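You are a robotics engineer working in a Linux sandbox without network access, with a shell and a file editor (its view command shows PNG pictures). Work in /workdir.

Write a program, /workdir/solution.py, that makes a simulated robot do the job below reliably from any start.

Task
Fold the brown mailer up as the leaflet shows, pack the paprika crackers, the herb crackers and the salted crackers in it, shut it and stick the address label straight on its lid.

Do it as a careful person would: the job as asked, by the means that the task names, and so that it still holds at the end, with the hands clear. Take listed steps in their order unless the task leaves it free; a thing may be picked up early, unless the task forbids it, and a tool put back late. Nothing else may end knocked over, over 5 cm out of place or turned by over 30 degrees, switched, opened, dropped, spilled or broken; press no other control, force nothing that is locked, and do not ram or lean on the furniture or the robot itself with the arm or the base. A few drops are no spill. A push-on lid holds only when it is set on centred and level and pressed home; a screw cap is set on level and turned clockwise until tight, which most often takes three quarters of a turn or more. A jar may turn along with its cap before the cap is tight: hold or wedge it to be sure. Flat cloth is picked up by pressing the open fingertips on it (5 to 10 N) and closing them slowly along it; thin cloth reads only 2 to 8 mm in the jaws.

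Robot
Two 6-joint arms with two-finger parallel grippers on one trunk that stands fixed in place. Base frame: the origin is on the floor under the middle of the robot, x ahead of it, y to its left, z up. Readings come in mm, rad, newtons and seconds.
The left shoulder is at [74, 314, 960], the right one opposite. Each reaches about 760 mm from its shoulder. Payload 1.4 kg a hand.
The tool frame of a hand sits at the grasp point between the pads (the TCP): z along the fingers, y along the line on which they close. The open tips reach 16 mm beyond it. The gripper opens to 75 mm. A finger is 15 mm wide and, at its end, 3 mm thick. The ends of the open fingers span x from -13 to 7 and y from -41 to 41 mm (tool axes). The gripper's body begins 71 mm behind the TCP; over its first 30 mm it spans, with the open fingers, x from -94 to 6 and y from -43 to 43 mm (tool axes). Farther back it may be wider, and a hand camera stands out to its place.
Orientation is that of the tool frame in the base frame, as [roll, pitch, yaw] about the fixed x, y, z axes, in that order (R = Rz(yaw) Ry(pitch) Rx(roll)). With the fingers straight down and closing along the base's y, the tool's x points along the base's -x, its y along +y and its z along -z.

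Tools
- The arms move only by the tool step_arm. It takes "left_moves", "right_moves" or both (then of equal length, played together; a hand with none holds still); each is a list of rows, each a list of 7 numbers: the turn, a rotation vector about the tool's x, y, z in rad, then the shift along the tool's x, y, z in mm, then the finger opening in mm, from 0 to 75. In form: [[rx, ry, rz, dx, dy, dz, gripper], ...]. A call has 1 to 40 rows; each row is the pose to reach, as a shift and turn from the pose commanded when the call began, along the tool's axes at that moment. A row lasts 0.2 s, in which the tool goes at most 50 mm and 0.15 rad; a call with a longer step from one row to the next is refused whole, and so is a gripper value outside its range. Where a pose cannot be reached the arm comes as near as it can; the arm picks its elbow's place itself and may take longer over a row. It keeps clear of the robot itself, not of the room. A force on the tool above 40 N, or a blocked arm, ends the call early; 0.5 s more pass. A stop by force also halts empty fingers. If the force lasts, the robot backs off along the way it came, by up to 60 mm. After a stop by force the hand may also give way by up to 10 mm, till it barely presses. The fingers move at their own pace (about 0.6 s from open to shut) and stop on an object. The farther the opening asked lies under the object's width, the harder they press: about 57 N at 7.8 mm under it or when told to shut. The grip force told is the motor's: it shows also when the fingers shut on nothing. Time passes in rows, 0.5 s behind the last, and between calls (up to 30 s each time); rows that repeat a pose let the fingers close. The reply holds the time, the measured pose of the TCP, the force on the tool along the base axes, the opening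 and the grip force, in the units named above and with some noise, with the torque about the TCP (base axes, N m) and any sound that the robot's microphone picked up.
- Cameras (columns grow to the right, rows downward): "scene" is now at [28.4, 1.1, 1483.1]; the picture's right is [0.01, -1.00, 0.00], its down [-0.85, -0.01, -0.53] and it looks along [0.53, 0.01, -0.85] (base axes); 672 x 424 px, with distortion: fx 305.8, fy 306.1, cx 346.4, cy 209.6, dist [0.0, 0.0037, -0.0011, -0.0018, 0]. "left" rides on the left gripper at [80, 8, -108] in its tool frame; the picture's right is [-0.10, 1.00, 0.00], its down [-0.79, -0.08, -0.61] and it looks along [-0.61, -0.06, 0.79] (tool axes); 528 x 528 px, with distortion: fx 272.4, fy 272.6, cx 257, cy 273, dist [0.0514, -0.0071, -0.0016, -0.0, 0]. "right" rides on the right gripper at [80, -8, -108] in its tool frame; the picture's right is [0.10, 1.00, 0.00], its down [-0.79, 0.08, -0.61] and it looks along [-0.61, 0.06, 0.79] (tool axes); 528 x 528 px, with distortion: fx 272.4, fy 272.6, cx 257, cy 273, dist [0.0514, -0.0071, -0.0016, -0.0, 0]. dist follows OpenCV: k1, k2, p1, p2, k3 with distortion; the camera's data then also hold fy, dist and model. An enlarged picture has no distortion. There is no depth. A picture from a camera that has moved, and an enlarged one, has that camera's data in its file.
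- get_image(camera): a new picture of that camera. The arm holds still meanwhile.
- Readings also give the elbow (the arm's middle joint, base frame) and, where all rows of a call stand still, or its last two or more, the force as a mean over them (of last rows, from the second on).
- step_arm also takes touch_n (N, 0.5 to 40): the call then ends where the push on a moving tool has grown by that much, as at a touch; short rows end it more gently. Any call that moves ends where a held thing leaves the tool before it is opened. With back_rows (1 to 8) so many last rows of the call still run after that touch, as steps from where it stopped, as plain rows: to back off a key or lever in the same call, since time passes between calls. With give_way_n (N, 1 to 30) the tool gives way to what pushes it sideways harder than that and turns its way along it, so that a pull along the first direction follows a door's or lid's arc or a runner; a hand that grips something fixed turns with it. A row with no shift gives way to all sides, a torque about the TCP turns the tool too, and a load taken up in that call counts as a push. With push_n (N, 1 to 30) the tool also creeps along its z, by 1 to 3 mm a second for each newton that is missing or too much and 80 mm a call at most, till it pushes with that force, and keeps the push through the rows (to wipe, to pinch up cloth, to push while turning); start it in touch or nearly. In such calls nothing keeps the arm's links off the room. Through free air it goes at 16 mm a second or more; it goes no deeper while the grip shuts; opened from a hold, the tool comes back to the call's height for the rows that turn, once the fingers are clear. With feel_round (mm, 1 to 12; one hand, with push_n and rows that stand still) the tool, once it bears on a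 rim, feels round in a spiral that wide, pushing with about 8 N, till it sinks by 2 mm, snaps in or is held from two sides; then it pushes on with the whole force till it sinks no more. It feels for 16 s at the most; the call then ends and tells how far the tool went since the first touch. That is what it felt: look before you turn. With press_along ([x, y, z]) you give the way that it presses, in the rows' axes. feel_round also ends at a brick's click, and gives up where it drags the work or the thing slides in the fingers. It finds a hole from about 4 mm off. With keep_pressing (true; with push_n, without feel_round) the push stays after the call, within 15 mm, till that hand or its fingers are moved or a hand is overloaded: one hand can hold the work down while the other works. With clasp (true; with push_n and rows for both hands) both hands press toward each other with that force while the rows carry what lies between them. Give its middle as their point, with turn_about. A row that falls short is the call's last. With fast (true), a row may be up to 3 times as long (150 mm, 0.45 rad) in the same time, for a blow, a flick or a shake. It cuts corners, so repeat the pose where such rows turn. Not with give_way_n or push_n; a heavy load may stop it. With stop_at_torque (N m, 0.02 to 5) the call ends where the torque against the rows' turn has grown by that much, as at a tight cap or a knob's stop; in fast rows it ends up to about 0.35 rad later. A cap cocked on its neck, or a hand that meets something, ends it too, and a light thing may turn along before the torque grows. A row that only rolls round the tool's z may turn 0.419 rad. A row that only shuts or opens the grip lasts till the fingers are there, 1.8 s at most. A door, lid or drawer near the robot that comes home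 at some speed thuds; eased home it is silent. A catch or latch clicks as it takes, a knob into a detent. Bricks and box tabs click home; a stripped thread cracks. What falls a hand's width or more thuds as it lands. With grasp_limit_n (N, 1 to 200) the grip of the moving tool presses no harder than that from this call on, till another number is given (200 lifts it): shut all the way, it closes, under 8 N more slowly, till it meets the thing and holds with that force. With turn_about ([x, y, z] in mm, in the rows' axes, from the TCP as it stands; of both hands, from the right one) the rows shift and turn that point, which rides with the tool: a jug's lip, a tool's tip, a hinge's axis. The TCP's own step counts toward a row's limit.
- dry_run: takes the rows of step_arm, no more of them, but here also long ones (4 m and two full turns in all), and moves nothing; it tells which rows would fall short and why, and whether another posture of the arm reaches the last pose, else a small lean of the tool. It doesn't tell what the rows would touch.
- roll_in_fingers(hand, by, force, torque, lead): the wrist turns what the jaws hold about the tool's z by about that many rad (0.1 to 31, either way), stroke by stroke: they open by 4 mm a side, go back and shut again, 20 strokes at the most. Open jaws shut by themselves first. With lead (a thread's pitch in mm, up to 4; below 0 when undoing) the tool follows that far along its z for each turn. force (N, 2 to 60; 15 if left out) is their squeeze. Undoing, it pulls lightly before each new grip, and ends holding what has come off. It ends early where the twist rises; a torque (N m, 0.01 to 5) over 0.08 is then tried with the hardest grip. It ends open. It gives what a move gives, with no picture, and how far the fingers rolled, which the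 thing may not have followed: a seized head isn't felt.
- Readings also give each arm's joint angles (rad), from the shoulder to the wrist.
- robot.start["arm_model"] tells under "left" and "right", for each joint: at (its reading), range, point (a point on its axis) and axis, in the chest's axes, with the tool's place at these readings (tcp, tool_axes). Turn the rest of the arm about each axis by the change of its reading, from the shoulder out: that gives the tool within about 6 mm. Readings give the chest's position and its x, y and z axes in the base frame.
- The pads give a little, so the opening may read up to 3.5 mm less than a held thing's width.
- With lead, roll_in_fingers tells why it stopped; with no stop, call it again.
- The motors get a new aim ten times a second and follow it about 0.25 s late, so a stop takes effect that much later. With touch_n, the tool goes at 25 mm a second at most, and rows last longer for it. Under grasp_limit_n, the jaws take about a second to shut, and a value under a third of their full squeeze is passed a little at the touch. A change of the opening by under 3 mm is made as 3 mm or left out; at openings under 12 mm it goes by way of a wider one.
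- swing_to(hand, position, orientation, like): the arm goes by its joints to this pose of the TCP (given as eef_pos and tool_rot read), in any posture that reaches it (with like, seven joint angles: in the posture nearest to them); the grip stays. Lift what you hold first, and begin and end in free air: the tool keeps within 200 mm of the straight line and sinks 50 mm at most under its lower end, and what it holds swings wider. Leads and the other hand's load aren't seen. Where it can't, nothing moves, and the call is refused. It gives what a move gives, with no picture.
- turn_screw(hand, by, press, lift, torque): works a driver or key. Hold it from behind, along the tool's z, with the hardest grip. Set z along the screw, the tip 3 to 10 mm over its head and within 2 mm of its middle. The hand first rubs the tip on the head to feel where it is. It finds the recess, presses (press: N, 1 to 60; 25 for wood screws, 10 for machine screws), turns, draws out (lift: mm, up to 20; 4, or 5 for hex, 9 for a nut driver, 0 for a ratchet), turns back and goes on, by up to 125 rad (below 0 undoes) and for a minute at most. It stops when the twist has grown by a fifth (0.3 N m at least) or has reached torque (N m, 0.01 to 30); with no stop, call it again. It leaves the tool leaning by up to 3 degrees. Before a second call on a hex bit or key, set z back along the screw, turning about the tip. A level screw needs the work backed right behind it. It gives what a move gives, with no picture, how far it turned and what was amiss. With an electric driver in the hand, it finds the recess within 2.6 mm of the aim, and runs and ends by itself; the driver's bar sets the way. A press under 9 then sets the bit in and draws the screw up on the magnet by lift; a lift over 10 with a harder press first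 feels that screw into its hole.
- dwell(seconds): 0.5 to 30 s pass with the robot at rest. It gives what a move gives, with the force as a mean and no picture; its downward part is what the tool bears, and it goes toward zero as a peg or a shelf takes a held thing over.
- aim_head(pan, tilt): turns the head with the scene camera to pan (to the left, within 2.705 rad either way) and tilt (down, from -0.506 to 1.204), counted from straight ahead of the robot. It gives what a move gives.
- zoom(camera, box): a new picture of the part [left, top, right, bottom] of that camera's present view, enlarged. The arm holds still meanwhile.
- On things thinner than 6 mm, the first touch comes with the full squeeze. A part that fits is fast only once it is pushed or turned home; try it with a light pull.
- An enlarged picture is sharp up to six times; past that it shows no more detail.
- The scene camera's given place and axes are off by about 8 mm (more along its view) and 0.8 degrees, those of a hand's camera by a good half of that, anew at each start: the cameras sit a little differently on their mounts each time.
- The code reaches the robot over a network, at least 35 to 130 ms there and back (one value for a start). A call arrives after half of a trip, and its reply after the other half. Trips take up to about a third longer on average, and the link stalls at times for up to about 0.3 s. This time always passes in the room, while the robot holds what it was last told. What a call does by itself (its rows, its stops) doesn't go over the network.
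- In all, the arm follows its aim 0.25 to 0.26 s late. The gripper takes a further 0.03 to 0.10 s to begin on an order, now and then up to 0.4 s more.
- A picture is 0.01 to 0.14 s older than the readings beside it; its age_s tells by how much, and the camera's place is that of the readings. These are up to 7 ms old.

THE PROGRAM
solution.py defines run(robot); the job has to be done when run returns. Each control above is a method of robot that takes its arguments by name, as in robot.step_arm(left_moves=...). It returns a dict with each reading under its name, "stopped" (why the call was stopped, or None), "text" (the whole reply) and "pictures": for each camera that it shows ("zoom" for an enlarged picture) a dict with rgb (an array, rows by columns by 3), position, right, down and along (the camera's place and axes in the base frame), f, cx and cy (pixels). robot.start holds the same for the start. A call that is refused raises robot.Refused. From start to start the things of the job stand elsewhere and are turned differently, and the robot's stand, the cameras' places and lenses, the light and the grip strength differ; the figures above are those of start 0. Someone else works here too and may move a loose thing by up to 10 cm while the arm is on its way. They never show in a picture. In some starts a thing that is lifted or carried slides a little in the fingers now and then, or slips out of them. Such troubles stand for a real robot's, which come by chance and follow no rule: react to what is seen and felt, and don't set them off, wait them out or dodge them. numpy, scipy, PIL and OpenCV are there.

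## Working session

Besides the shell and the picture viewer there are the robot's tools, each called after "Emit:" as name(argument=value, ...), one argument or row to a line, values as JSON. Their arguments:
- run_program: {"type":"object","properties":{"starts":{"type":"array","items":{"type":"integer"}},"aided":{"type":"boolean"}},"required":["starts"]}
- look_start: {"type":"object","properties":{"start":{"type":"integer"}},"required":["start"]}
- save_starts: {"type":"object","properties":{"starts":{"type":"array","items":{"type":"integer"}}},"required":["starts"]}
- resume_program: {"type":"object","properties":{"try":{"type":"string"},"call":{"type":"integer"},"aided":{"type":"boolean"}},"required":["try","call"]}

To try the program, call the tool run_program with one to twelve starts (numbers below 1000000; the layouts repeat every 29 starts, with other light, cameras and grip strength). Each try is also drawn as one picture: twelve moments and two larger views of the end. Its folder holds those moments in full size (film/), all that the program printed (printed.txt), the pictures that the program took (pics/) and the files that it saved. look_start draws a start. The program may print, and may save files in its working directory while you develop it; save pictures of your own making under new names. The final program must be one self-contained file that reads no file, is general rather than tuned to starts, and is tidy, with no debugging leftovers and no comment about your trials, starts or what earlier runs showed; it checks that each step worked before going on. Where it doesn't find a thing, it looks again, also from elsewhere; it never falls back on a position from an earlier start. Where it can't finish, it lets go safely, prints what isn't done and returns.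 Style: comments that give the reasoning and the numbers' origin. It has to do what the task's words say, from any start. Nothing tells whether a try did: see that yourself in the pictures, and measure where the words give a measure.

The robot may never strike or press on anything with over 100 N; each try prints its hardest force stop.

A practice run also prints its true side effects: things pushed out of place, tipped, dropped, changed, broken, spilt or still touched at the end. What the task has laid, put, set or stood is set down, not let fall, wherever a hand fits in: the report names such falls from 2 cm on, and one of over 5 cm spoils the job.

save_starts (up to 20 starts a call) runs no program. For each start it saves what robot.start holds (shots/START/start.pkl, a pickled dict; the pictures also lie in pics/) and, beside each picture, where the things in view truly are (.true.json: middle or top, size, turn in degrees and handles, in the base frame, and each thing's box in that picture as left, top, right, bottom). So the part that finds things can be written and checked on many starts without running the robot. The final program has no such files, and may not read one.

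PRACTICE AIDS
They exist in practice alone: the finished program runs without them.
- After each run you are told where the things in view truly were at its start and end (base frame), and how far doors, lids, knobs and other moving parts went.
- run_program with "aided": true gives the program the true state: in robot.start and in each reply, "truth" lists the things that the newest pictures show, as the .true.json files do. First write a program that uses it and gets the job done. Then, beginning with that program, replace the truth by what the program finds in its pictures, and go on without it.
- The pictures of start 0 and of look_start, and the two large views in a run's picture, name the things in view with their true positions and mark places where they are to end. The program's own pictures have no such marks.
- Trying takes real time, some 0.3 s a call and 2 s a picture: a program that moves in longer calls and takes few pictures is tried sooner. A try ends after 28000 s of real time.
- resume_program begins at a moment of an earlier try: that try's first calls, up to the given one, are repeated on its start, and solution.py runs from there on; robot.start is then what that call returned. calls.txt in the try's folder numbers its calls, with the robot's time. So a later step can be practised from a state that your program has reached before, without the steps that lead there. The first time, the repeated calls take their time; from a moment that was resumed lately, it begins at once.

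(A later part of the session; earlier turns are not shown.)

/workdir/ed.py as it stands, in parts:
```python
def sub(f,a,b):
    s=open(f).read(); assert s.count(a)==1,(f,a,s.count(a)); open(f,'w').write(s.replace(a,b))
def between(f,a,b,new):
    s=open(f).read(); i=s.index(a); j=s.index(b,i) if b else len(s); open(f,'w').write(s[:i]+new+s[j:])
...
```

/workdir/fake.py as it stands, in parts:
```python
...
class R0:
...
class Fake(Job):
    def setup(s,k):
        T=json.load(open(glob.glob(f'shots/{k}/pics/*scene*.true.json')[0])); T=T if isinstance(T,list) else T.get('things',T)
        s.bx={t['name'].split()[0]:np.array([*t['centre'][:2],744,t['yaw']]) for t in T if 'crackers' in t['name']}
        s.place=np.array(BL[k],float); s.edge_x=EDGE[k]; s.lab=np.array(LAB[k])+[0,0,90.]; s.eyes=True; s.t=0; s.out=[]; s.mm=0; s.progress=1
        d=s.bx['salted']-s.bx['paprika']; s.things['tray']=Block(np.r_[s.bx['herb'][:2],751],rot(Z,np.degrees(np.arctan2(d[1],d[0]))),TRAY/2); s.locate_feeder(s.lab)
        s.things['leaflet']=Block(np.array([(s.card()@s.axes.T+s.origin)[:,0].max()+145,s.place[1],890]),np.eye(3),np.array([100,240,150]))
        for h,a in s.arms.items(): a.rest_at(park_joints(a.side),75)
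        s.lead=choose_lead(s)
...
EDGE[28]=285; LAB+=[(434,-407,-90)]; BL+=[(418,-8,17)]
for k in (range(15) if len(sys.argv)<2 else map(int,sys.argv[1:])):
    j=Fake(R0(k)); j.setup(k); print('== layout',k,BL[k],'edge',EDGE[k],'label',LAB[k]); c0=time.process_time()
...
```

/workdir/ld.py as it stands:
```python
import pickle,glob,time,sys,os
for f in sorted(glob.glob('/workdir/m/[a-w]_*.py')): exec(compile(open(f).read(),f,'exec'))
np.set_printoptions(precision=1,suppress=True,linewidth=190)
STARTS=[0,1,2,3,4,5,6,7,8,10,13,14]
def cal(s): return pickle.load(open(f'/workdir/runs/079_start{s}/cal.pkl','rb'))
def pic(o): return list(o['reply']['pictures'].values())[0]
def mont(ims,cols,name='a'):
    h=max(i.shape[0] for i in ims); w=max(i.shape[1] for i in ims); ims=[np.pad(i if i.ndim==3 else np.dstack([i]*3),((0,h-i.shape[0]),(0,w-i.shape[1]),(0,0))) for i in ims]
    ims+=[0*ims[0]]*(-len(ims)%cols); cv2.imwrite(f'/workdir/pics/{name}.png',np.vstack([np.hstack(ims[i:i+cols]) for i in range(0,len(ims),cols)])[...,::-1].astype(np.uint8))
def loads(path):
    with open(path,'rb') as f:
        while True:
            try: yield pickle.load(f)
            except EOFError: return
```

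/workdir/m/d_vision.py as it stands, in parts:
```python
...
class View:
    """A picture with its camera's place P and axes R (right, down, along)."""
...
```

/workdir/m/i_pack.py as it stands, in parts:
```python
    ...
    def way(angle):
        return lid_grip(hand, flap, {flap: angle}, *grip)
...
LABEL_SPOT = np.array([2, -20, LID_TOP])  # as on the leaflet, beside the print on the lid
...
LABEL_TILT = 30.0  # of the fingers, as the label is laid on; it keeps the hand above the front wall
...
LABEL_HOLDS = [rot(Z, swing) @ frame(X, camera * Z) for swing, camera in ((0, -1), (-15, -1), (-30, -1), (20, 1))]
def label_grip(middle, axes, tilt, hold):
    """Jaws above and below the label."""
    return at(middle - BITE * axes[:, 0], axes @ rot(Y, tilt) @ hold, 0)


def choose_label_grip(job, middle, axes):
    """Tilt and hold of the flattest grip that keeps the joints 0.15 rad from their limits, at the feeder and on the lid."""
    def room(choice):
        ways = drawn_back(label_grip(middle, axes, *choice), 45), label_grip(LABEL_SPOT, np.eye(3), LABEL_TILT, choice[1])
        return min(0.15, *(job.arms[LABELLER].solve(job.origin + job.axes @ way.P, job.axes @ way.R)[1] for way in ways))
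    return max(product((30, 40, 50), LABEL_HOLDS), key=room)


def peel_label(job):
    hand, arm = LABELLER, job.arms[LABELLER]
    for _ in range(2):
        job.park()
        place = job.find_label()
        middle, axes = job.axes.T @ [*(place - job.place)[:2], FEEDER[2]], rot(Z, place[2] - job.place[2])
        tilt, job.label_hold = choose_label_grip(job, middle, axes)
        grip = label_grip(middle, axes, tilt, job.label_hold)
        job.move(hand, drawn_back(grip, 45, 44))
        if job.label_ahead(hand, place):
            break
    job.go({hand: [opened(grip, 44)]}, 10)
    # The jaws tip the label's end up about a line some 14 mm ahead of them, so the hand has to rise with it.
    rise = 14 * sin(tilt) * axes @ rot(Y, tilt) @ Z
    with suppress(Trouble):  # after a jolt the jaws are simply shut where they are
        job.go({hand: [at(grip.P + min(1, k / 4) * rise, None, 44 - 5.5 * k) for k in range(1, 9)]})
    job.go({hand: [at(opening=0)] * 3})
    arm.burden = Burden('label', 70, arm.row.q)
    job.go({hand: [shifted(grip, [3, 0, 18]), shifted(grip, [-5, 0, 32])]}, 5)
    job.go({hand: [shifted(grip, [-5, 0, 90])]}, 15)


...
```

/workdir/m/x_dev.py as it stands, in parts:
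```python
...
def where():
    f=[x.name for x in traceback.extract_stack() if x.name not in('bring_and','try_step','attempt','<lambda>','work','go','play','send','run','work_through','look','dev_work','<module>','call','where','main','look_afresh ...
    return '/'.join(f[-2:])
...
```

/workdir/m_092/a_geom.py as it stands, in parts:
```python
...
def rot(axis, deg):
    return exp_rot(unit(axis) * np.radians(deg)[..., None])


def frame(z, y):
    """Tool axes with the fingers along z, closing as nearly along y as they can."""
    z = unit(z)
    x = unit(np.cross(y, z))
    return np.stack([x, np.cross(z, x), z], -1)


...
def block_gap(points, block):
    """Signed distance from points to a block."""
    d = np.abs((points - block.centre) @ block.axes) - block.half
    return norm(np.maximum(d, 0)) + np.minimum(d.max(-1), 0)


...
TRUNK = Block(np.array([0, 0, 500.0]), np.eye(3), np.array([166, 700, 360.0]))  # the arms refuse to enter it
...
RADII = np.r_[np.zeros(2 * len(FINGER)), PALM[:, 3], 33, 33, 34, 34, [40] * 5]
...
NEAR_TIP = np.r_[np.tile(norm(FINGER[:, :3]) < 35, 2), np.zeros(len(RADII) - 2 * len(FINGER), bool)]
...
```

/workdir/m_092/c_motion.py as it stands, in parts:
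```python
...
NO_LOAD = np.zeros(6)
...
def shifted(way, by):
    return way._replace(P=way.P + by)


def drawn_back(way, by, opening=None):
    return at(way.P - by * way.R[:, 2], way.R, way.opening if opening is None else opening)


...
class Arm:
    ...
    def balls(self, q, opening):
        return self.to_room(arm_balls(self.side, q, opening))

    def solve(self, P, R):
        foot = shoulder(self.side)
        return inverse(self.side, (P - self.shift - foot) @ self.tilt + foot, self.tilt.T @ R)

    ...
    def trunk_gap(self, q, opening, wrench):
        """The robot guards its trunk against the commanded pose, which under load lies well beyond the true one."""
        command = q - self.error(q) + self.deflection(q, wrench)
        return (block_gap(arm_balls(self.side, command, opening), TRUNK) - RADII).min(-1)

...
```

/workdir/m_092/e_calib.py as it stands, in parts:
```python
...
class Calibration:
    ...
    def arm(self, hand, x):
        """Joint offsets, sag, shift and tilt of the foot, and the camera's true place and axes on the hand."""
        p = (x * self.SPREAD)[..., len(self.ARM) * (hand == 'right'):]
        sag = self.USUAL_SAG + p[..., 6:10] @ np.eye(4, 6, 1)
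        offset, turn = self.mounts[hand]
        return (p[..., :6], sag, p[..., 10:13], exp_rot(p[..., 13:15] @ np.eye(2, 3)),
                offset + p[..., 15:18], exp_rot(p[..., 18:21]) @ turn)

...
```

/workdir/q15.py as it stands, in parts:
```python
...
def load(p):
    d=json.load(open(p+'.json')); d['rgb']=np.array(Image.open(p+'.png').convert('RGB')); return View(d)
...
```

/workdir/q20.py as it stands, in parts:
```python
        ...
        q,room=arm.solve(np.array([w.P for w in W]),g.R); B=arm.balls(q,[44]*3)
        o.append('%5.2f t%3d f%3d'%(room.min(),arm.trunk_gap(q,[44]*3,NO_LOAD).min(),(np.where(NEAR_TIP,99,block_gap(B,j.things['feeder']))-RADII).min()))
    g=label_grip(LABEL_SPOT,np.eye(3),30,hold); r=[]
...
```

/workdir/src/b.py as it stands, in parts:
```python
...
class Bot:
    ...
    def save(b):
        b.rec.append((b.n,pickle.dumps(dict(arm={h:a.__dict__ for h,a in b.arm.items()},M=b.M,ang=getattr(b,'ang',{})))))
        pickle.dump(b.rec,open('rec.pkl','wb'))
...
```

```bash
cd /workdir; cat m/a_geom.py; cat m/d_vision.py
```

```text
"""Fold the brown mailer, pack the three cracker boxes, shut it and label it.

The arms are soft and their readings are a few degrees off, so the program first
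calibrates both arms and all cameras against the flat blank, whose shape it knows.
From then on it follows the mailer by fitting a folding model to enlarged scene
pictures, and gives every move in the mailer's own frame. Creased card springs back
by about half of its furthest fold, so most creases are bent well past their goal.

Units are mm, newtons and degrees; joint angles are in rad.
"""
import re
from collections import namedtuple
from contextlib import suppress
from functools import partial
from itertools import product

import cv2
import numpy as np
from scipy.optimize import least_squares
from scipy.sparse.csgraph import dijkstra
from scipy.spatial.transform import Rotation


class Trouble(Exception):
    """A step did not work out; the hands let go and it may be tried again."""


# ------------------------------------------------------------------ geometry

X, Y, Z = np.eye(3)
SIDE = {'left': 1, 'right': -1}
DOWN = np.diag([-1.0, 1.0, -1.0])  # fingers down, closing along y, camera toward the robot


def other(hand):
    return 'left' if hand == 'right' else 'right'


def sin(deg):
    return np.sin(np.radians(deg))


def cos(deg):
    return np.cos(np.radians(deg))


def norm(v):
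    return np.linalg.norm(v, axis=-1)


def unit(v):
    v = np.asarray(v, float)
    return v / norm(v)[..., None]


def transposed(R):
    return np.swapaxes(R, -1, -2)


def exp_rot(v):
    """Matrices of rotation vectors (rad)."""
    v = np.asarray(v, float)
    return Rotation.from_rotvec(v.reshape(-1, 3)).as_matrix().reshape(v.shape[:-1] + (3, 3))


def log_rot(R):
    """Rotation vectors (rad) of matrices."""
    return Rotation.from_matrix(R.reshape(-1, 3, 3)).as_rotvec().reshape(R.shape[:-1])


def rot(axis, deg):
    return exp_rot(unit(axis) * np.radians(deg)[..., None])


def frame(z, y):
    """Tool axes with the fingers along z, closing as nearly along y as they can."""
    z = unit(z)
    x = unit(np.cross(y, z))
    return np.stack([x, np.cross(z, x), z], -1)


def apply(R, v):
    return (R @ v[..., None])[..., 0]


def leaning(toward, tilt, spin):
    """Fingers down, spun about the vertical, the hand then leant over toward an azimuth."""
    return rot(Z, toward) @ rot(Y, tilt) @ rot(Z, spin - toward) @ DOWN


def grid(*values):
    """All combinations of the values, one a row."""
    return np.stack(np.meshgrid(*values), -1).reshape(-1, len(values)).astype(float)


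def newton_step(misses, size, scale, firm=0):
    """One Gauss-Newton step on `misses`, which takes a batch of steps. Misses far beyond `scale` count
    for little, but for the last `firm` ones. Returns the step, the misses left, and the normal matrix."""
    batch = misses(np.vstack([np.zeros(size), 0.01 * np.eye(size)]))
    slopes, step = (batch[1:] - batch[0]).T / 0.01, np.zeros(size)
    scale = np.r_[np.full(len(slopes) - firm, scale), np.full(firm, np.inf)]
    for _ in range(6):
        weighted = slopes.T / (1 + ((batch[0] + slopes @ step) / scale) ** 2)
        step = -np.linalg.solve(weighted @ slopes, weighted @ batch[0])
    return step, batch[0] + slopes @ step, weighted @ slopes


# A block is an obstacle: its middle, its axes and its half sizes.
Block = namedtuple('Block', 'centre axes half')


def block_gap(points, block):
    """Signed distance from points to a block."""
    d = np.abs((points - block.centre) @ block.axes) - block.half
    return norm(np.maximum(d, 0)) + np.minimum(d.max(-1), 0)


# ------------------------------------------------------------------ the arms

# Link sizes and joint ranges are those of robot.start["arm_model"]. The joints are
# counted alike on both sides: yaw, shoulder, elbow, wrist pitch, wrist yaw, roll.
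# The program's own tool point is the middle between the fingertips, 16 mm past the TCP.
TIP = 16.0
UPPER_ARM, FOREARM, WRIST, HAND = 264.0, np.array([245.0, 0, 60]), 74.0, np.array([44.0, 0, 166.3 + TIP])
AHEAD = np.array([[0, 0, 1.0], [0, 1, 0], [-1, 0, 0]])
LOWEST = np.array([-2.5, -1.54, -1.535, -1.536, -1.536, -2.06])
HIGHEST = np.array([2.5, 2.06, 1.48, 1.536, 1.536, 2.06])
TRUNK = Block(np.array([0, 0, 500.0]), np.eye(3), np.array([166, 700, 360.0]))  # the arms refuse to enter it


def shoulder(side):
    return np.array([60, 300.0 * side, 960])


def forward(side, q):
    """Fingertip point, tool axes, and a point and an axis of each joint."""
    q = np.asarray(q, float)
    R0 = exp_rot(Z * q[..., 0:1])
    R1 = R0 @ exp_rot(Y * q[..., 1:2])
    R2 = R1 @ exp_rot(Y * q[..., 2:3])
    R3 = R2 @ exp_rot(Y * q[..., 3:4])
    R = R3 @ exp_rot(Z * q[..., 4:5]) @ exp_rot(X * q[..., 5:6]) @ AHEAD
    p1 = shoulder(side) + 20 * R0[..., 0]
    p2 = p1 + UPPER_ARM * R1[..., 2]
    p3 = p2 + R2 @ FOREARM
    p4 = p3 + WRIST * R3[..., 0]
    points = np.stack([p1 - 20 * R0[..., 0], p1, p2, p3, p4, p4], -2)
    axes = np.stack([R0[..., 2], R0[..., 1], R0[..., 1], R0[..., 1], R3[..., 2], R[..., 2]], -2)
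    return p4 + R @ HAND, R, points, axes


def inverse(side, P, R):
    """Joint angles for a fingertip pose, and how far (rad) they stay from the nearest limit."""
    W = P - R @ HAND - shoulder(side)
    yaw = np.arctan2(W[..., 1], W[..., 0])
    L = exp_rot(-Z * yaw[..., None]) @ R
    pitch = (np.arctan2(-L[..., 2, 2], L[..., 0, 2]) + 1.8) % (2 * np.pi) - 1.8
    swing = np.arcsin(np.clip(L[..., 1, 2], -1, 1))
    T = exp_rot(-Z * swing[..., None]) @ exp_rot(-Y * pitch[..., None]) @ L
    out = np.hypot(W[..., 0], W[..., 1]) - 20 - WRIST * np.cos(pitch)
    up = W[..., 2] + WRIST * np.sin(pitch)
    fore = norm(FOREARM)
    stretch = (out ** 2 + up ** 2 - UPPER_ARM ** 2 - fore ** 2) / (2 * UPPER_ARM * fore)
    bend = np.arccos(np.clip(stretch, -1, 1))
    lift = np.arctan2(out, up) - np.arctan2(fore * np.sin(bend), UPPER_ARM + fore * np.cos(bend))
    elbow = bend - np.arctan2(FOREARM[0], FOREARM[2])
    q = np.stack([yaw, lift, elbow, pitch - lift - elbow, swing, np.arctan2(T[..., 2, 1], T[..., 1, 1])], -1)
    room = np.minimum(q - LOWEST, HIGHEST - q).min(-1)
    return q, np.minimum(room, np.minimum(bend - 0.3, (0.98 - stretch) * 5))  # a straight elbow is a limit too


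def robot_joints(side, q):
    """The seven angles by which the robot itself names this posture."""
    return [-side * q[0], q[1], 0.0, q[2] + np.pi / 2, q[3], np.pi / 2 + side * q[4], -side * q[5]]


def weight_torque(side, q):
    """Torque (N m) of the arm's own weight on each joint, from rough link masses."""
    P, R, points, axes = forward(side, q)
    middles = np.concatenate([(points[..., 1:4, :] + points[..., 2:5, :]) / 2, points[..., 4:5, :],
                              (P + R @ [-44, 0, -101])[..., None, :]], -2)
    borne = np.triu(np.ones((6, 5)), -1) * [1.5, 1.0, 0.45, 0.4, 0.7]
    lever = borne @ middles - borne.sum(1)[:, None] * points
    return (np.cross(lever, -9.81e-3 * Z) * axes).sum(-1)


# The hand as points and balls (x, y, z, radius) from the fingertips, measured in the scene
# camera's pictures. A finger is a wedge that widens toward -x; its y counts from the pad.
FINGER = np.array([(7, 0, z, 0) for z in np.linspace(0, -71, 6)]
                  + [(-6, 0, 0, 0), (-25, 0, -24, 0), (-47, 0, -46, 0), (-68, 0, -64, 0), (-94, 0, -73, 0),
                     (7, 3, 0, 0), (-6, 3, 0, 0), (7, 4.5, -15, 0), (-15, 4.5, -12, 0), (7, 6.5, -30, 0),
                     (-30, 6.5, -30, 0), (7, 15, -51, 0), (-52, 15, -51, 0)]
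                  + [(x, 25, -72, 0) for x in np.linspace(7, -94, 5)], float)
PALM = np.array([(x, y, -95, 9) for x in (-86, -65, -44, -23, -2) for y in (-37, -12, 12, 37)]
                + [(-44, 0, z, 30) for z in (-126, -151, -176, -201)]
                + [(x, 0, -136, 8) for x in (0, 20, 40, 60)] + [(80, 0, -128, 14)], float)
RADII = np.r_[np.zeros(2 * len(FINGER)), PALM[:, 3], 33, 33, 34, 34, [40] * 5]
FEW = np.r_[0, 5, 10, 20, 23, len(FINGER) + np.array([0, 5, 10, 20, 23]), 2 * len(FINGER):len(RADII)]
NEAR_TIP = np.r_[np.tile(norm(FINGER[:, :3]) < 35, 2), np.zeros(len(RADII) - 2 * len(FINGER), bool)]


def arm_balls(side, q, opening):
    """Middles of the balls (see RADII) that make up fingers, palm, wrist and forearm."""
    P, R, points, axes = forward(side, q)
    finger = FINGER[:, :3] + Y * np.asarray(opening)[..., None, None] / 2
    palm = np.broadcast_to(PALM[:, :3], finger.shape[:-2] + (len(PALM), 3))
    hand = P[..., None, :] + np.concatenate([finger, finger * [1, -1, 1], palm], -2) @ transposed(R)
    elbow, bend, wrist = (points[..., k, :] for k in (2, 3, 4))
    arm = ([wrist + axes[..., 4, :] * k for k in (47, 70)] + [bend, (bend + wrist) / 2]
           + [bend + (elbow - bend) * k for k in (0.12, 0.3, 0.5, 0.7, 1)])
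    return np.concatenate([hand, np.stack(arm, -2)], -2)


def hand_gap(P, R, opening, points):
    """Rough distance from a hand to the nearest of some points; each part is cut out by planes."""
    local = ((points - P[..., None, :]) @ R).astype(np.float32)
    x, y, z = local[..., 0], np.abs(local[..., 1]), local[..., 2]
    out = y - opening / 2
    parts = [(-out, z, -46 - z, x - 7, (-x - 6) * 0.746 + z * 0.665, (out - 3) * 0.98 + z * 0.2),  # finger's end
             (-out, z + 46, -87 - z, x - 7, -x - 95, (-x - 47) * 0.5 + (z + 46) * 0.867, out - 25,
              (out - 13) * 0.9 + (z + 46) * 0.43),  # finger's root
             (x - 7, -x - 95, y - 46, z + 87, -104 - z),  # rail
             (np.hypot(x + 44, y) - 30, z + 104, -215 - z),  # motor
             (np.abs(x - 80) - 15, y - 22, np.abs(z + 124) - 16),  # camera
             (x - 70, -x - 15, y - 9, np.abs(z + 136) - 8)]  # its stem
    return np.min([np.maximum.reduce(part) for part in parts], 0).min(-1)


# ------------------------------------------------------------------ pictures

TABLE_Z = 740.0  # a usual worktop; calibration refines it


class View:
    """A picture with its camera's place P and axes R (right, down, along)."""

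    def __init__(self, picture):
        self.rgb = picture['rgb']
        self.P = np.array(picture['position'], float)
        self.R = Rotation.from_matrix(np.stack([picture[k] for k in ('right', 'down', 'along')], 1)).as_matrix()
        self.focal = np.array([picture['f'], picture.get('fy', picture['f'])])
        self.middle = np.array([picture['cx'], picture['cy']])
        self.dist = picture.get('dist')
        self.size = np.array(self.rgb.shape[1::-1])

    def project(self, points, P=None, R=None):
        d = (points - (self.P if P is None else P)) @ (self.R if R is None else R)
        depth = np.maximum(d[..., 2], 1e-3)
        x, y = d[..., 0] / depth, d[..., 1] / depth
        if self.dist is not None:
            k1, k2, p1, p2, k3 = self.dist
            r2 = np.minimum(x * x + y * y, 3)  # the polynomial means nothing outside the picture
            gain = 1 + k1 * r2 + k2 * r2 ** 2 + k3 * r2 ** 3
            x, y = (x * gain + 2 * p1 * x * y + p2 * (r2 + 2 * x * x),
                    y * gain + p1 * (r2 + 2 * y * y) + 2 * p2 * x * y)
        return np.stack([x, y], -1) * self.focal + self.middle

    def sees(self, pixels, margin=3):
        return ((pixels >= margin) & (pixels < self.size - margin)).all(-1)

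    def logs(self, blur=0.7):
        """Logarithms of the colours: their differences do not depend on how bright the light is."""
        return np.log(cv2.GaussianBlur(self.rgb.astype(np.float32), (0, 0), blur) + 4)


def sample(image, pixels):
    """An image read at a 2-d array of pixel positions; NaN outside it."""
    pixels = np.clip(pixels, -1e4, 1e4).astype(np.float32)
    return cv2.remap(image, pixels[..., 0], pixels[..., 1], cv2.INTER_LINEAR, borderValue=(np.nan,) * 3)


class TopView:
    """An image of the scene camera's redrawn as seen from straight above, true at one height."""

    def __init__(self, view, image, height, middle=(520, 0), half=(380, 640), mm=3.0):
        self.corner, self.mm = np.subtract(middle[:2], half), mm
        x, y = np.mgrid[0:2 * half[0]:mm, 0:2 * half[1]:mm] + self.corner[:, None, None]
        self.x, self.y = x, y
        self.image = sample(image, view.project(np.dstack([x, y, np.full_like(x, height)])))

    def match(self, outline, turns, hole=None, band=12):
        """Where the image is highest just inside an outline and lowest just outside it: x, y, turn; the contrast."""
        image, best = np.nan_to_num(self.image), (None, -np.inf)
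        width = int(band / self.mm)
        for turn in turns:
            shapes = [shape @ rot(Z, turn)[:2, :2].T / self.mm for shape in (outline, hole) if shape is not None]
            low = shapes[0].min(0) - width - 1
            mask = np.zeros((shapes[0].max(0) + width + 2 - low).astype(int), np.uint8)
            for shape, value in zip(shapes, (1, 0)):
                cv2.fillPoly(mask, [np.round((shape - low)[:, ::-1] * 16).astype(np.int32)], value, shift=4)
            brush = np.ones((2 * width + 1,) * 2, np.uint8)
            inside, outside = mask - cv2.erode(mask, brush), cv2.dilate(mask, brush) - mask
            pattern = (inside / inside.sum() - outside / outside.sum()).astype(np.float32)
            _, score, _, spot = cv2.minMaxLoc(cv2.matchTemplate(image, pattern, cv2.TM_CCORR))
            if score > best[1]:
                best = np.r_[self.corner + (spot[::-1] - low) * self.mm, turn], score
        return best


def centred(length, width):
    return np.array(rectangle(-length / 2, length / 2, -width / 2, width / 2))


def find_blank(view, table_z):
    """The card's red is about twice its blue, the table's about the same as its blue."""
    logs = view.logs()
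    top = TopView(view, np.clip(logs[..., 0] - logs[..., 2], 0, 0.7), table_z, mm=4.0)
    place, contrast = top.match(BLANK, range(-45, 46, 2))
    return place if contrast > 0.2 else None


def find_table_edge(view, table_z):
    """The top is brighter than its front face, and than the robot's trunk, which hides an edge that is very near:
    find the last line right across at which it gets brighter."""
    top = TopView(view, view.logs(0.5).min(-1), table_z, (320, 0), (200, 450), 1.0)
    rise = np.nanpercentile(top.image[6:] - top.image[:-6], 30, axis=1)
    peaks = np.nonzero((rise[1:-1] > 0.03) & (rise[1:-1] >= rise[:-2]) & (rise[1:-1] > rise[2:]))[0]
    return top.x[peaks[-1] + 4, 0] if len(peaks) else None


TRAY = np.array([260.0, 170, 22])  # as high as the boxes on it
FEEDER = np.array([118.0, 120, 75])
FEEDER_BEHIND = 43.0  # from the label's middle to the feeder's
LABEL = np.array([80.0, 60])
CRACKERS = np.array([74.0, 42, 18])


def darkness(view):
    """1 for black and for strong colours, 0 for the table."""
    weakest = view.logs().min(-1)
    return np.clip((np.percentile(weakest, 90) - weakest - 0.3) / 0.5, 0, 1).astype(np.float32)


def find_tray(view, table_z, edge_x):
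    top = TopView(view, darkness(view), table_z + 10, mm=4.0)
    top.image[top.x < edge_x] = 0
    place, contrast = top.match(centred(*TRAY[:2]), range(-90, 90, 3))
    return place if contrast > 0.5 else None


def find_feeder(view, table_z, edge_x):
    """The place of the white label that sticks out of the black feeder, to some millimetres."""
    top = TopView(view, darkness(view), table_z + FEEDER[2])
    top.image[top.x < edge_x] = 0
    place, contrast = top.match(centred(*FEEDER[:2]) + [FEEDER_BEHIND, 0], range(-40, 41, 3), centred(*LABEL))
    return place if contrast > 0.35 else None


def fit_rectangle(view, image, place, size, origin, axes=np.eye(3), reach=10):
    """Move a rectangle in the plane of these axes till its sides lie where the image falls off outward.
    Returns its place, and the share of its sides that do."""
    rim, out = edge_points(centred(*size), 4)
    for reach in (reach, 5, 2.5):
        steps = np.arange(-reach - 1, reach + 1.01, 0.25)
        line = (rim[:, None] + steps[:, None] * out[:, None]) @ rot(Z, place[2]).T + [*place[:2], 0]
        values = np.nan_to_num(sample(image, view.project(origin + line @ axes.T)))
        fall = values[:, :-8] - values[:, 8:]
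        found = fall.max(1) > 0.4 * np.percentile(fall.max(1), 75)
        offset = steps[4:-4][fall.argmax(1)][found]
        slopes = np.c_[out[:, :2], np.radians(np.cross(rim, out)[:, 2])][found]
        step, left, _ = newton_step(lambda x: np.c_[x @ slopes.T - offset, x * 0.01], 3, reach / 5)
        place = place + np.r_[rot(Z, place[2])[:2, :2] @ step[:2], step[2]]
    return place, np.sum(np.abs(left[:-3]) < 1) / len(rim)


def cracker_colour(view, name):
    """How strongly each pixel shows this box's colour; the brown card stays under 0.1."""
    red, green, blue = np.moveaxis(np.log(np.exp(view.logs()) + 12), -1, 0)  # the 12 calms the dark tray's noise
    return {'paprika': red - green - 0.6 * np.maximum(green - blue, 0) - 0.15,
            'herb': green - 0.6 * red - 0.4 * blue, 'salted': blue - red}[name].astype(np.float32)


def find_crackers(view, name, top_z, edge_x, **area):
    """Place and turn (of the long side) of a box that lies flat with its top at top_z; None if there is none."""
    top = TopView(view, cracker_colour(view, name), top_z, mm=1.0, **area)
    mask = ((top.image > 0.25) & (top.x > edge_x)).astype(np.uint8)
    mask = cv2.morphologyEx(cv2.morphologyEx(mask, cv2.MORPH_OPEN, np.ones((2, 2))), cv2.MORPH_CLOSE, np.ones((9, 9)))
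    blobs = [cv2.convexHull(c) for c in cv2.findContours(mask, cv2.RETR_EXTERNAL, cv2.CHAIN_APPROX_NONE)[0]]
    blobs = [blob for blob in blobs if 0.5 < cv2.contourArea(blob) / CRACKERS[0] / CRACKERS[1] < 1.9]
    if not blobs:
        return None
    hull = max(blobs, key=cv2.contourArea)[:, 0, ::-1] + top.corner - 0.5
    # The sides that face the camera widen the blob, so its two far edges place the box.
    toward = (view.P[:2] - hull.mean(0)) * CRACKERS[2] / (view.P[2] - top_z)
    best = None
    for turn in np.arange(-90, 90, 1.0):
        axes = rot(Z, turn)[:2, :2]
        local, side = hull @ axes, toward @ axes
        excess = np.ptp(local, axis=0) - CRACKERS[:2]
        misfit = np.abs(excess - np.clip(excess, 0, np.abs(side))).sum() + 0.3 * excess.sum()
        middle = np.where(side < 0, local.max(0) - CRACKERS[:2] / 2, local.min(0) + CRACKERS[:2] / 2)
        if best is None or misfit < best[0]:
            best = misfit, np.r_[axes @ middle, turn]
    return best[1]
```

```bash
cd /workdir; ls shots/27/pics; python3 -c "
from PIL import Image; import glob
f=[x for x in glob.glob('shots/27/pics/*scene*.png')][0]
Image.open(f).resize((1008,636)).save('pics/a.png')"; ls runs/092 runs/092/* | head -40
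```

```text
000_left.json
000_left.png
000_left.true.json
000_right.json
000_right.png
000_right.true.json
000_scene.json
000_scene.png
000_scene.true.jsonls: cannot access 'runs/092': No such file or directory
ls: cannot access 'runs/092/*': No such file or directory
```

View /workdir/pics/a.png

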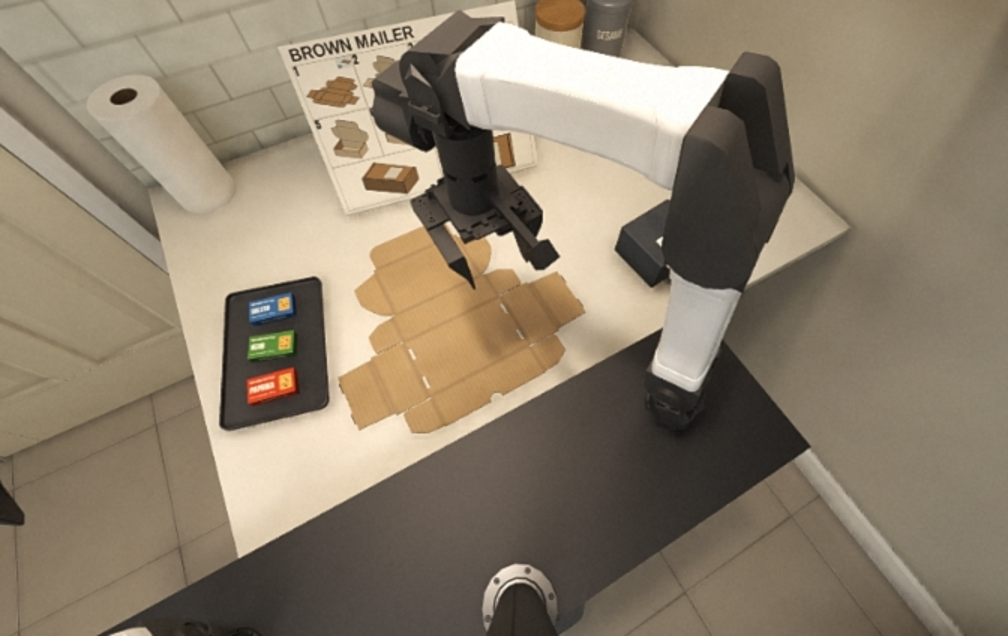

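```bash
cd /workdir; cat > q22.py <<'E'
exec(open('ld.py').read())
st=pickle.load(open('shots/27/start.pkl','rb')); v=View(st['pictures']['scene'])
for px in ((722,343),(810,450),(240,558),(130,620)):
    p=np.array(px)/1.5; ray=v.R@np.r_[(p-v.middle)/v.focal,1]
    print(px,[np.round(v.P+ray*(z-v.P[2])/ray[2]) for z in (820,850,880)])
E
python3 q22.py; ls -d */ ; ls runs | tail -5; grep -h -o "'[a-z]* hand out of reach[^']*'" -r runs/*/log.txt 2>/dev/null | sort | uniq -c | head
```

```text
(722, 343) [array([ 120., -453.,  820.]), array([ 115., -434.,  850.]), array([ 110., -414.,  880.])]
(810, 450) [array([ -69., -454.,  820.]), array([ -65., -435.,  850.]), array([ -61., -416.,  880.])]
(240, 558) [array([176., 286., 820.]), array([169., 272., 850.]), array([161., 257., 880.])]
(130, 620) [array([172., 418., 820.]), array([165., 398., 850.]), array([158., 377., 880.])]
cache/
m/
m_081/
m_083/
m_084/
m_085/
m_085pre/
m_087/
m_089/
m_092/
pics/
runs/
shots/
src/
start0/
092_start28
094_start27
095_start120
095_start27
095_start28
      1 'right hand out of reach, approached as far as the arm can'
```

```bash
cd /workdir; cp runs/095_start27/survey.pkl $(cat runs/095_start27/key.txt); cat > q21.py <<'E'
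import sys; sys.argv=['x']; src=open('fake.py').read(); exec(src[:src.index('for k in (range(15)')])
TRUNK.half[1]=445
j=Fake(R0(27)); j.setup(27); arm=j.arms['right']
for cam in (-1,1):
  for swing in (-30,-15,0,10,20,30):
    hold=rot(Z,swing)@frame(X,cam*Z); o=[]
    for tilt in (30,40,50,60):
        g=label_grip(np.array([281,-518,815.]),rot(Z,6),tilt,hold); W=[g,drawn_back(g,45),shifted(g,[-5,0,90])]
        q,room=arm.solve(np.array([w.P for w in W]),g.R); B=arm.balls(q,[44]*3)
        o.append('%5.2f t%3d f%3d'%(room.min(),arm.trunk_gap(q,[44]*3,NO_LOAD).min(),(np.where(NEAR_TIP,99,block_gap(B,j.things['feeder']))-RADII).min()))
    g=label_grip(LABEL_SPOT,np.eye(3),30,hold); r=[]
    for pl in ((410,-64,-5),(410,-64,15),(420,-18,0)):
        q,room=arm.solve(np.r_[pl[:2],740]+rot(Z,pl[2])@g.P,rot(Z,pl[2])@g.R); r.append('%.2f'%room)
    print('%2d %3d'%(cam,swing),' | '.join(o),' lid',*r)
E
python3 q21.py; grep -l "out of reach" -r runs/*/log.txt | tail; grep -h "HOLD" -r runs/*/log.txt | sort | uniq -c
```

```text
-1 -30 -1.42 t-29 f  8 | -0.26 t-23 f 11 | -0.21 t-12 f 12 | -0.21 t -2 f 13  lid 0.43 0.46 0.42
-1 -15 -0.76 t-29 f 17 | -0.66 t-20 f 19 | -0.57 t -7 f 20 | -0.47 t  2 f 20  lid 0.49 0.65 0.51
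-1   0 -0.99 t -9 f 25 | -1.06 t -8 f 26 | -0.91 t -5 f 26 | -0.75 t  4 f 27  lid 0.65 0.43 0.69
-1  10 -0.87 t  5 f 29 | -1.07 t  4 f 29 | -1.06 t  5 f 30 | -0.91 t  8 f 31  lid 0.54 0.33 0.67
-1  20 -0.61 t 22 f 28 | -0.84 t 22 f 28 | -1.04 t 22 f 29 | -1.05 t 28 f 31  lid 0.41 0.24 0.54
-1  30 -0.43 t 42 f 24 | -0.67 t 42 f 25 | -0.88 t 42 f 25 | -1.07 t 48 f 27  lid 0.22 0.16 0.33
 1 -30  0.04 t -6 f 24 |  0.08 t  7 f 25 |  0.16 t 18 f 25 |  0.25 t 26 f 27  lid -1.08 -0.14 -0.95
 1 -15  0.37 t -7 f 30 |  0.40 t  7 f 30 |  0.45 t 22 f 31 |  0.52 t 37 f 33  lid -0.50 0.16 -0.40
 1   0  0.49 t  6 f 25 |  0.66 t 23 f 26 |  0.75 t 39 f 26 |  0.70 t 54 f 27  lid -0.11 0.26 -0.06
 1  10  0.49 t 26 f 20 |  0.57 t 40 f 21 |  0.55 t 54 f 22 |  0.50 t 68 f 22  lid 0.05 0.22 0.08
 1  20  0.24 t 50 f 14 |  0.30 t 61 f 17 |  0.32 t 73 f 18 |  0.29 t 84 f 18  lid 0.12 0.21 0.17
 1  30 -0.02 t 75 f  8 |  0.05 t 83 f 11 |  0.09 t 93 f 12 |  0.08 t 97 f 13  lid -0.03 0.27 0.13
runs/082_start5/log.txt
runs/083_start1/log.txt
runs/083_start10/log.txt
runs/083_start4/log.txt
runs/084_start4/log.txt
runs/085_start30/log.txt
runs/085_start32/log.txt
runs/085_start35/log.txt
runs/085_start36/log.txt
runs/089_start19/log.txt
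     12     peel_label(job); log('HOLD',[np.allclose(h,job.label_hold) for h in LABEL_HOLDS].index(True))
      1 HOLD 1
      1 HOLD 2
      2 HOLD 3
```

```bash
cd /workdir; cat > e.py <<'E'
from ed import *
sub(A,"np.array([166, 700, 360.0]))","np.array([166, 450, 360.0]))")
between(I,"def choose_label_grip","def peel_label",'''def choose_label_grip(job, middle, axes):
    """Tilt and hold of the flattest grip that keeps the joints 0.15 rad from their limits and the hand 15 mm from
    the trunk, at the feeder and on the lid."""
    arm = job.arms[LABELLER]

    def room(choice):
        ways = drawn_back(label_grip(middle, axes, *choice), 45), label_grip(LABEL_SPOT, np.eye(3), LABEL_TILT, choice[1])
        q, rooms = zip(*(arm.solve(job.origin + job.axes @ way.P, job.axes @ way.R) for way in ways))
        return min(0.15, *rooms, arm.trunk_gap(np.array(q), 44, NO_LOAD).min() / 100)
    return max(product((30, 40, 50), LABEL_HOLDS), key=room)


''')
E
python3 e.py; cat ed.py; grep -n -A14 "def choose_label_grip" m/i_pack.py; bash mk.sh "dict(troubles=1,tries=2,wall=500,peel=True,cache=True)"
```

```text
def sub(f,a,b):
    s=open(f).read(); assert s.count(a)==1,(f,a,s.count(a)); open(f,'w').write(s.replace(a,b))
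def between(f,a,b,new):
    s=open(f).read(); i=s.index(a); j=s.index(b,i) if b else len(s); open(f,'w').write(s[:i]+new+s[j:])
A,B,C,V,E,F,G,H,I,J,K,D=['m/'+n+'.py' for n in 'a_geom b_mailer c_motion d_vision e_calib f_plan g_walls h_sides i_pack j_track k_job x_dev'.split()]
324:def choose_label_grip(job, middle, axes):
325-    """Tilt and hold of the flattest grip that keeps the joints 0.15 rad from their limits and the hand 15 mm from
326-    the trunk, at the feeder and on the lid."""
327-    arm = job.arms[LABELLER]
328-
329-    def room(choice):
330-        ways = drawn_back(label_grip(middle, axes, *choice), 45), label_grip(LABEL_SPOT, np.eye(3), LABEL_TILT, choice[1])
331-        q, rooms = zip(*(arm.solve(job.origin + job.axes @ way.P, job.axes @ way.R) for way in ways))
332-        return min(0.15, *rooms, arm.trunk_gap(np.array(q), 44, NO_LOAD).min() / 100)
333-    return max(product((30, 40, 50), LABEL_HOLDS), key=room)
334-
335-
336-def peel_label(job):
337-    hand, arm = LABELLER, job.arms[LABELLER]
338-    for _ in range(2):
2895 solution.py
```

Emit:
run_program(
  starts=[27],
  aided=true,
)

```text
start 27: the program ran to its end; ended at 26 s after 16 calls; force stops 0; side effects: address is still touched; picture: runs/096_start27/film.png
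truly, at the start (base frame, mm): brown mailer middle [335.0, -104.0, 741.0], turned -90.0 degrees; paprika crackers middle [415.0, 212.0, 753.0], turned -102.0 degrees; brown mailer inside top [339.0, -104.0, 743.0], turned -90.0 degrees; herb crackers middle [487.0, 193.0, 753.0], turned -109.0 degrees; salted crackers middle [560.0, 174.0, 753.0], turned -103.0 degrees; brown mailer front wall middle [249.0, -104.0, 741.0], turned to 0.0 degrees (shut 90.0, open 0.0); brown mailer right front ear middle [251.0, -224.0, 741.0], turned to -0.0 degrees (shut 90.0, open 0.0); brown mailer right outer wall middle [336.0, -231.0, 741.0], turned to -0.0 degrees (shut 90.0, open 0.0); brown mailer right wall top middle [336.0, -263.0, 741.0], turned to 0.0 degrees (shut 90.0, open 0.0); brown mailer back wall middle [420.0, -103.0, 741.0], turned to -0.0 degrees (shut 90.0, open 0.0); brown mailer right back ear middle [420.0, -223.0, 741.0], turned to 0.0 degrees (shut 90.0, open 0.0); brown mailer right inner wall middle [336.0, -295.0, 741.0], turned to 0.0 degrees (shut 90.0, open 0.0); brown mailer left front ear middle [250.0, 16.0, 741.0], turned to -0.0 degrees (shut 90.0, open 0.0); brown mailer left outer wall middle [334.0, 24.0, 741.0], turned to -0.0 degrees (shut 90.0, open 0.0); brown mailer left back ear middle [418.0, 17.0, 741.0], turned to 0.0 degrees (shut 90.0, open 0.0); brown mailer lid middle [504.0, -102.0, 741.0], turned to -0.0 degrees (shut 90.0, open 0.0)
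truly, at the end (base frame, mm): brown mailer middle [335.0, -104.0, 741.0], turned -90.0 degrees; paprika crackers middle [415.0, 212.0, 753.0], turned -102.0 degrees; brown mailer inside top [339.0, -104.0, 743.0], turned -90.0 degrees; herb crackers middle [487.0, 193.0, 753.0], turned -109.0 degrees; salted crackers middle [560.0, 174.0, 753.0], turned -103.0 degrees; address label middle [438.0, -36.0, 832.0], turned -85.0 degrees; brown mailer left back ear middle [418.0, 17.0, 741.0], turned to 0.0 degrees (shut 90.0, open 0.0); brown mailer back wall middle [420.0, -103.0, 741.0], turned to -0.0 degrees (shut 90.0, open 0.0); brown mailer left outer wall middle [334.0, 24.0, 741.0], turned to -0.0 degrees (shut 90.0, open 0.0); brown mailer left lid wing middle [504.0, 6.0, 741.0], turned to 0.0 degrees (shut 90.0, open 0.0); brown mailer lid middle [504.0, -102.0, 741.0], turned to -0.0 degrees (shut 90.0, open 0.0); brown mailer left wall top middle [334.0, 56.0, 741.0], turned to 0.0 degrees (shut 90.0, open 0.0); brown mailer left inner wall middle [333.0, 88.0, 741.0], turned to 0.0 degrees (shut 90.0, open 0.0); brown mailer left front ear middle [250.0, 16.0, 741.0], turned to -0.0 degrees (shut 90.0, open 0.0); brown mailer front wall middle [249.0, -104.0, 741.0], turned to 0.0 degrees (shut 90.0, open 0.0); brown mailer right back ear middle [420.0, -223.0, 741.0], turned to 0.0 degrees (shut 90.0, open 0.0)
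truly, parts that move: brown mailer front wall turns from 90 (shut) to 0 (open) degrees: 0 at the start, 0 to 0 on the way, 0 at the end; brown mailer right front ear turns from 90 (shut) to 0 (open) degrees: -0 at the start, -0 to -0 on the way, -0 at the end; brown mailer right outer wall turns from 90 (shut) to 0 (open) degrees: -0 at the start, -0 to -0 on the way, -0 at the end; brown mailer right wall top turns from 90 (shut) to 0 (open) degrees: 0 at the start, 0 to 0 on the way, 0 at the end; brown mailer back wall turns from 90 (shut) to 0 (open) degrees: -0 at the start, -0 to -0 on the way, -0 at the end; brown mailer right back ear turns from 90 (shut) to 0 (open) degrees: 0 at the start, 0 to 0 on the way, 0 at the end; brown mailer right inner wall turns from 90 (shut) to 0 (open) degrees: 0 at the start, 0 to 0 on the way, 0 at the end; brown mailer left front ear turns from 90 (shut) to 0 (open) degrees: -0 at the start, -0 to -0 on the way, -0 at the end
quit at peel t 26 wall 51
```

```bash
cd /workdir; cat runs/096_start27/log.txt | cut -c1-220; (python3 fake.py 27 4 > f1.txt 2>&1 & python3 fake.py 28 1 > f2.txt 2>&1; wait); cat f1.txt f2.txt
```

```text
===== survey the table call 0 t 0 wall 0 [0. 0. 0.]
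  cost 349 [ 360. -102.   10.] 2.3s
  cost 828 [ 360. -162.  -10.] 1.3s
gauge [ 335. -104.    0.] [ 327.8 -102.     0.9] table 741.4580039890088 183.0 {'leaflet': array([ 749.3, -102. ,  891.5]), 'tray': array([479.6, 195.8, 752.5]), 'feeder': array([ 308.6, -512.1,  779. ])}
===== peel call 4 t 2 wall 9 [ 327.8 -102.     0.9]
7 12s peel_label/move x18 R(-259,-506,96) e(0,2,-1) F(0,-1,1) w44.1 off(-106,-81,-5) tilt 0  
8 AHEAD True [ 0.1 -1.7  0.1] 0.50
9 13s test/peel_label x5 R(-223,-490,75) e(-1,1,-1) F(-1,-1,0) w44.1   
10 16s test/peel_label x8 R(-219,-490,81) e(-2,4,2) F(-2,0,1) w0.2 addre(-52,-413,82|-85,1)  
11 17s test/peel_label x3 R(-219,-490,81) e(-1,4,2) F(0,-1,1) w0.2   
12 19s test/peel_label x7 R(-228,-490,107) e(0,-2,0) F(0,-1,-2) w0.2 addre(-60,-419,95|-85,29)  
13 21s test/peel_label x4 R(-228,-490,165) e(1,0,0) F(0,-1,-1) w0.2 addre(-62,-418,149|-85,34)  
HOLD 3
14 25s test/move x17 R(-18,-20,136) e(-1,1,-1) F(0,-1,0) w0.2 addre(101,67,120|-85,36)  
15 26s _run_code/test x4 R(-15,-20,109) e(-2,0,-3) F(-1,0,0) w0.2 addre(103,68,92|-85,36)  
16 INJAWS [ 3.5 -3.1 -0.2]
TRUE [ 10.2 -27.2  90.5] -91.0 36
== layout 27 (335, -104, 0) edge 195 label (281, -518, -84)
  raise back wall  77s+ 4 [219 l:tray=4@19 l:leaflet=12@18 arms=2@12] [471 l:trunk=1@23] ->(360,-102,15) arms@pry_wing_up=2 tray@grip_raised_wing=3 trunk@overfold_back=1 GUARD@overfold_back=-7
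  raise front wall  30s+ 2 [65 r:j5=0.15@3/10] ->(370,-112,10) ->(410,-122,-35)
  fold left ears i  31s+ 4 ->(360,-152,-5)
  fold right ears   43s+ 5 ->(320,-92,10) GUARD@fold_ears=10
  raise side wall   20s+ 5 ->(350,-72,20)
  raise side wall   33s+ 2 ->(350,-82,20) ->(370,-142,10)
  roll side wall 1  57s+ 5 ->(400,-102,10)
  roll side wall 2  51s+ 3 ->(420,-142,10)
  pack crack box 1  31s+ 1 ->(420,-142,-20)
  pack crack box 3   7s+ 0 PULL
  fold lid's flaps  93s+ 4 ->(410,-62,-5)
The label lies 0.0 degrees from straight.
  stick label on  58s+ 1 feeder@peel_label=-10
  total 611 s + cpu 43
== layout 4 (426, 41, -11) edge 285 label (426, -313, -87)
  raise back wall  58s+ 2 ->(400,71,-15)
  raise front wall  29s+ 1 ->(400,71,-10) ->(400,71,30)
  fold right ears   29s+ 4 ->(390,71,5)
  fold left ears i  42s+ 4 ->(450,-9,5)
  raise side wall   19s+ 3 ->(450,-9,10)
  raise side wall   32s+ 2 ->(450,121,15)
  roll side wall 1  58s+ 4 ->(430,41,-10)
  roll side wall 2  52s+ 3 ->(430,121,-10)
  pack crack box 1  27s+ 1 ->(430,91,-10)
  fold lid's flaps  92s+ 3 ->(430,-9,0)
The label lies 0.0 degrees from straight.
  stick label on  55s+ 2 feeder@peel_label=-11
  total 563 s + cpu 35
== layout 28 (418, -8, 17) edge 285 label (434, -407, -90)
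  raise back wall  58s+ 2 ->(430,-38,30)
  raise front wall  31s+ 1 ->(420,-28,20) ->(410,-28,-25)
  fold left ears i  30s+ 3 ->(390,-78,-5)
  fold right ears   42s+ 4 ->(470,-38,-10)
  raise side wall   20s+ 3 ->(460,-48,-30)
  raise side wall   32s+ 1 ->(390,-128,-5)
  roll side wall 1  57s+ 5 ->(390,2,15)
  roll side wall 2  52s+ 3 ->(400,-48,15)
  pack crack box 1  29s+ 1 ->(390,-38,0)
  fold lid's flaps  92s+ 3 ->(420,-18,0)
The label lies 0.0 degrees from straight.
  stick label on  55s+ 2 feeder@peel_label=-10
  total 571 s + cpu 38
== layout 1 (408, -48, -3) edge 285 label (424, -404, -94)
  raise back wall  58s+ 2 ->(430,-18,25)
  raise front wall  30s+ 1 ->(430,-18,20) ->(430,2,-20)
  fold left ears i  30s+ 3 ->(420,-28,0)
  fold right ears   42s+ 4 ->(470,-18,-10)
  raise side wall   19s+ 3 ->(420,2,-20)
  raise side wall   32s+ 2 ->(420,-98,-20)
  roll side wall 1  59s+ 5 ->(420,12,15)
  roll side wall 2  51s+ 3 ->(430,-28,15)
  pack crack box 1  29s+ 1 ->(430,-28,0)
  fold lid's flaps  92s+ 3 ->(430,-18,0)
The label lies 0.0 degrees from straight.
  stick label on  56s+ 2 feeder@peel_label=-11
  total 573 s + cpu 37
```

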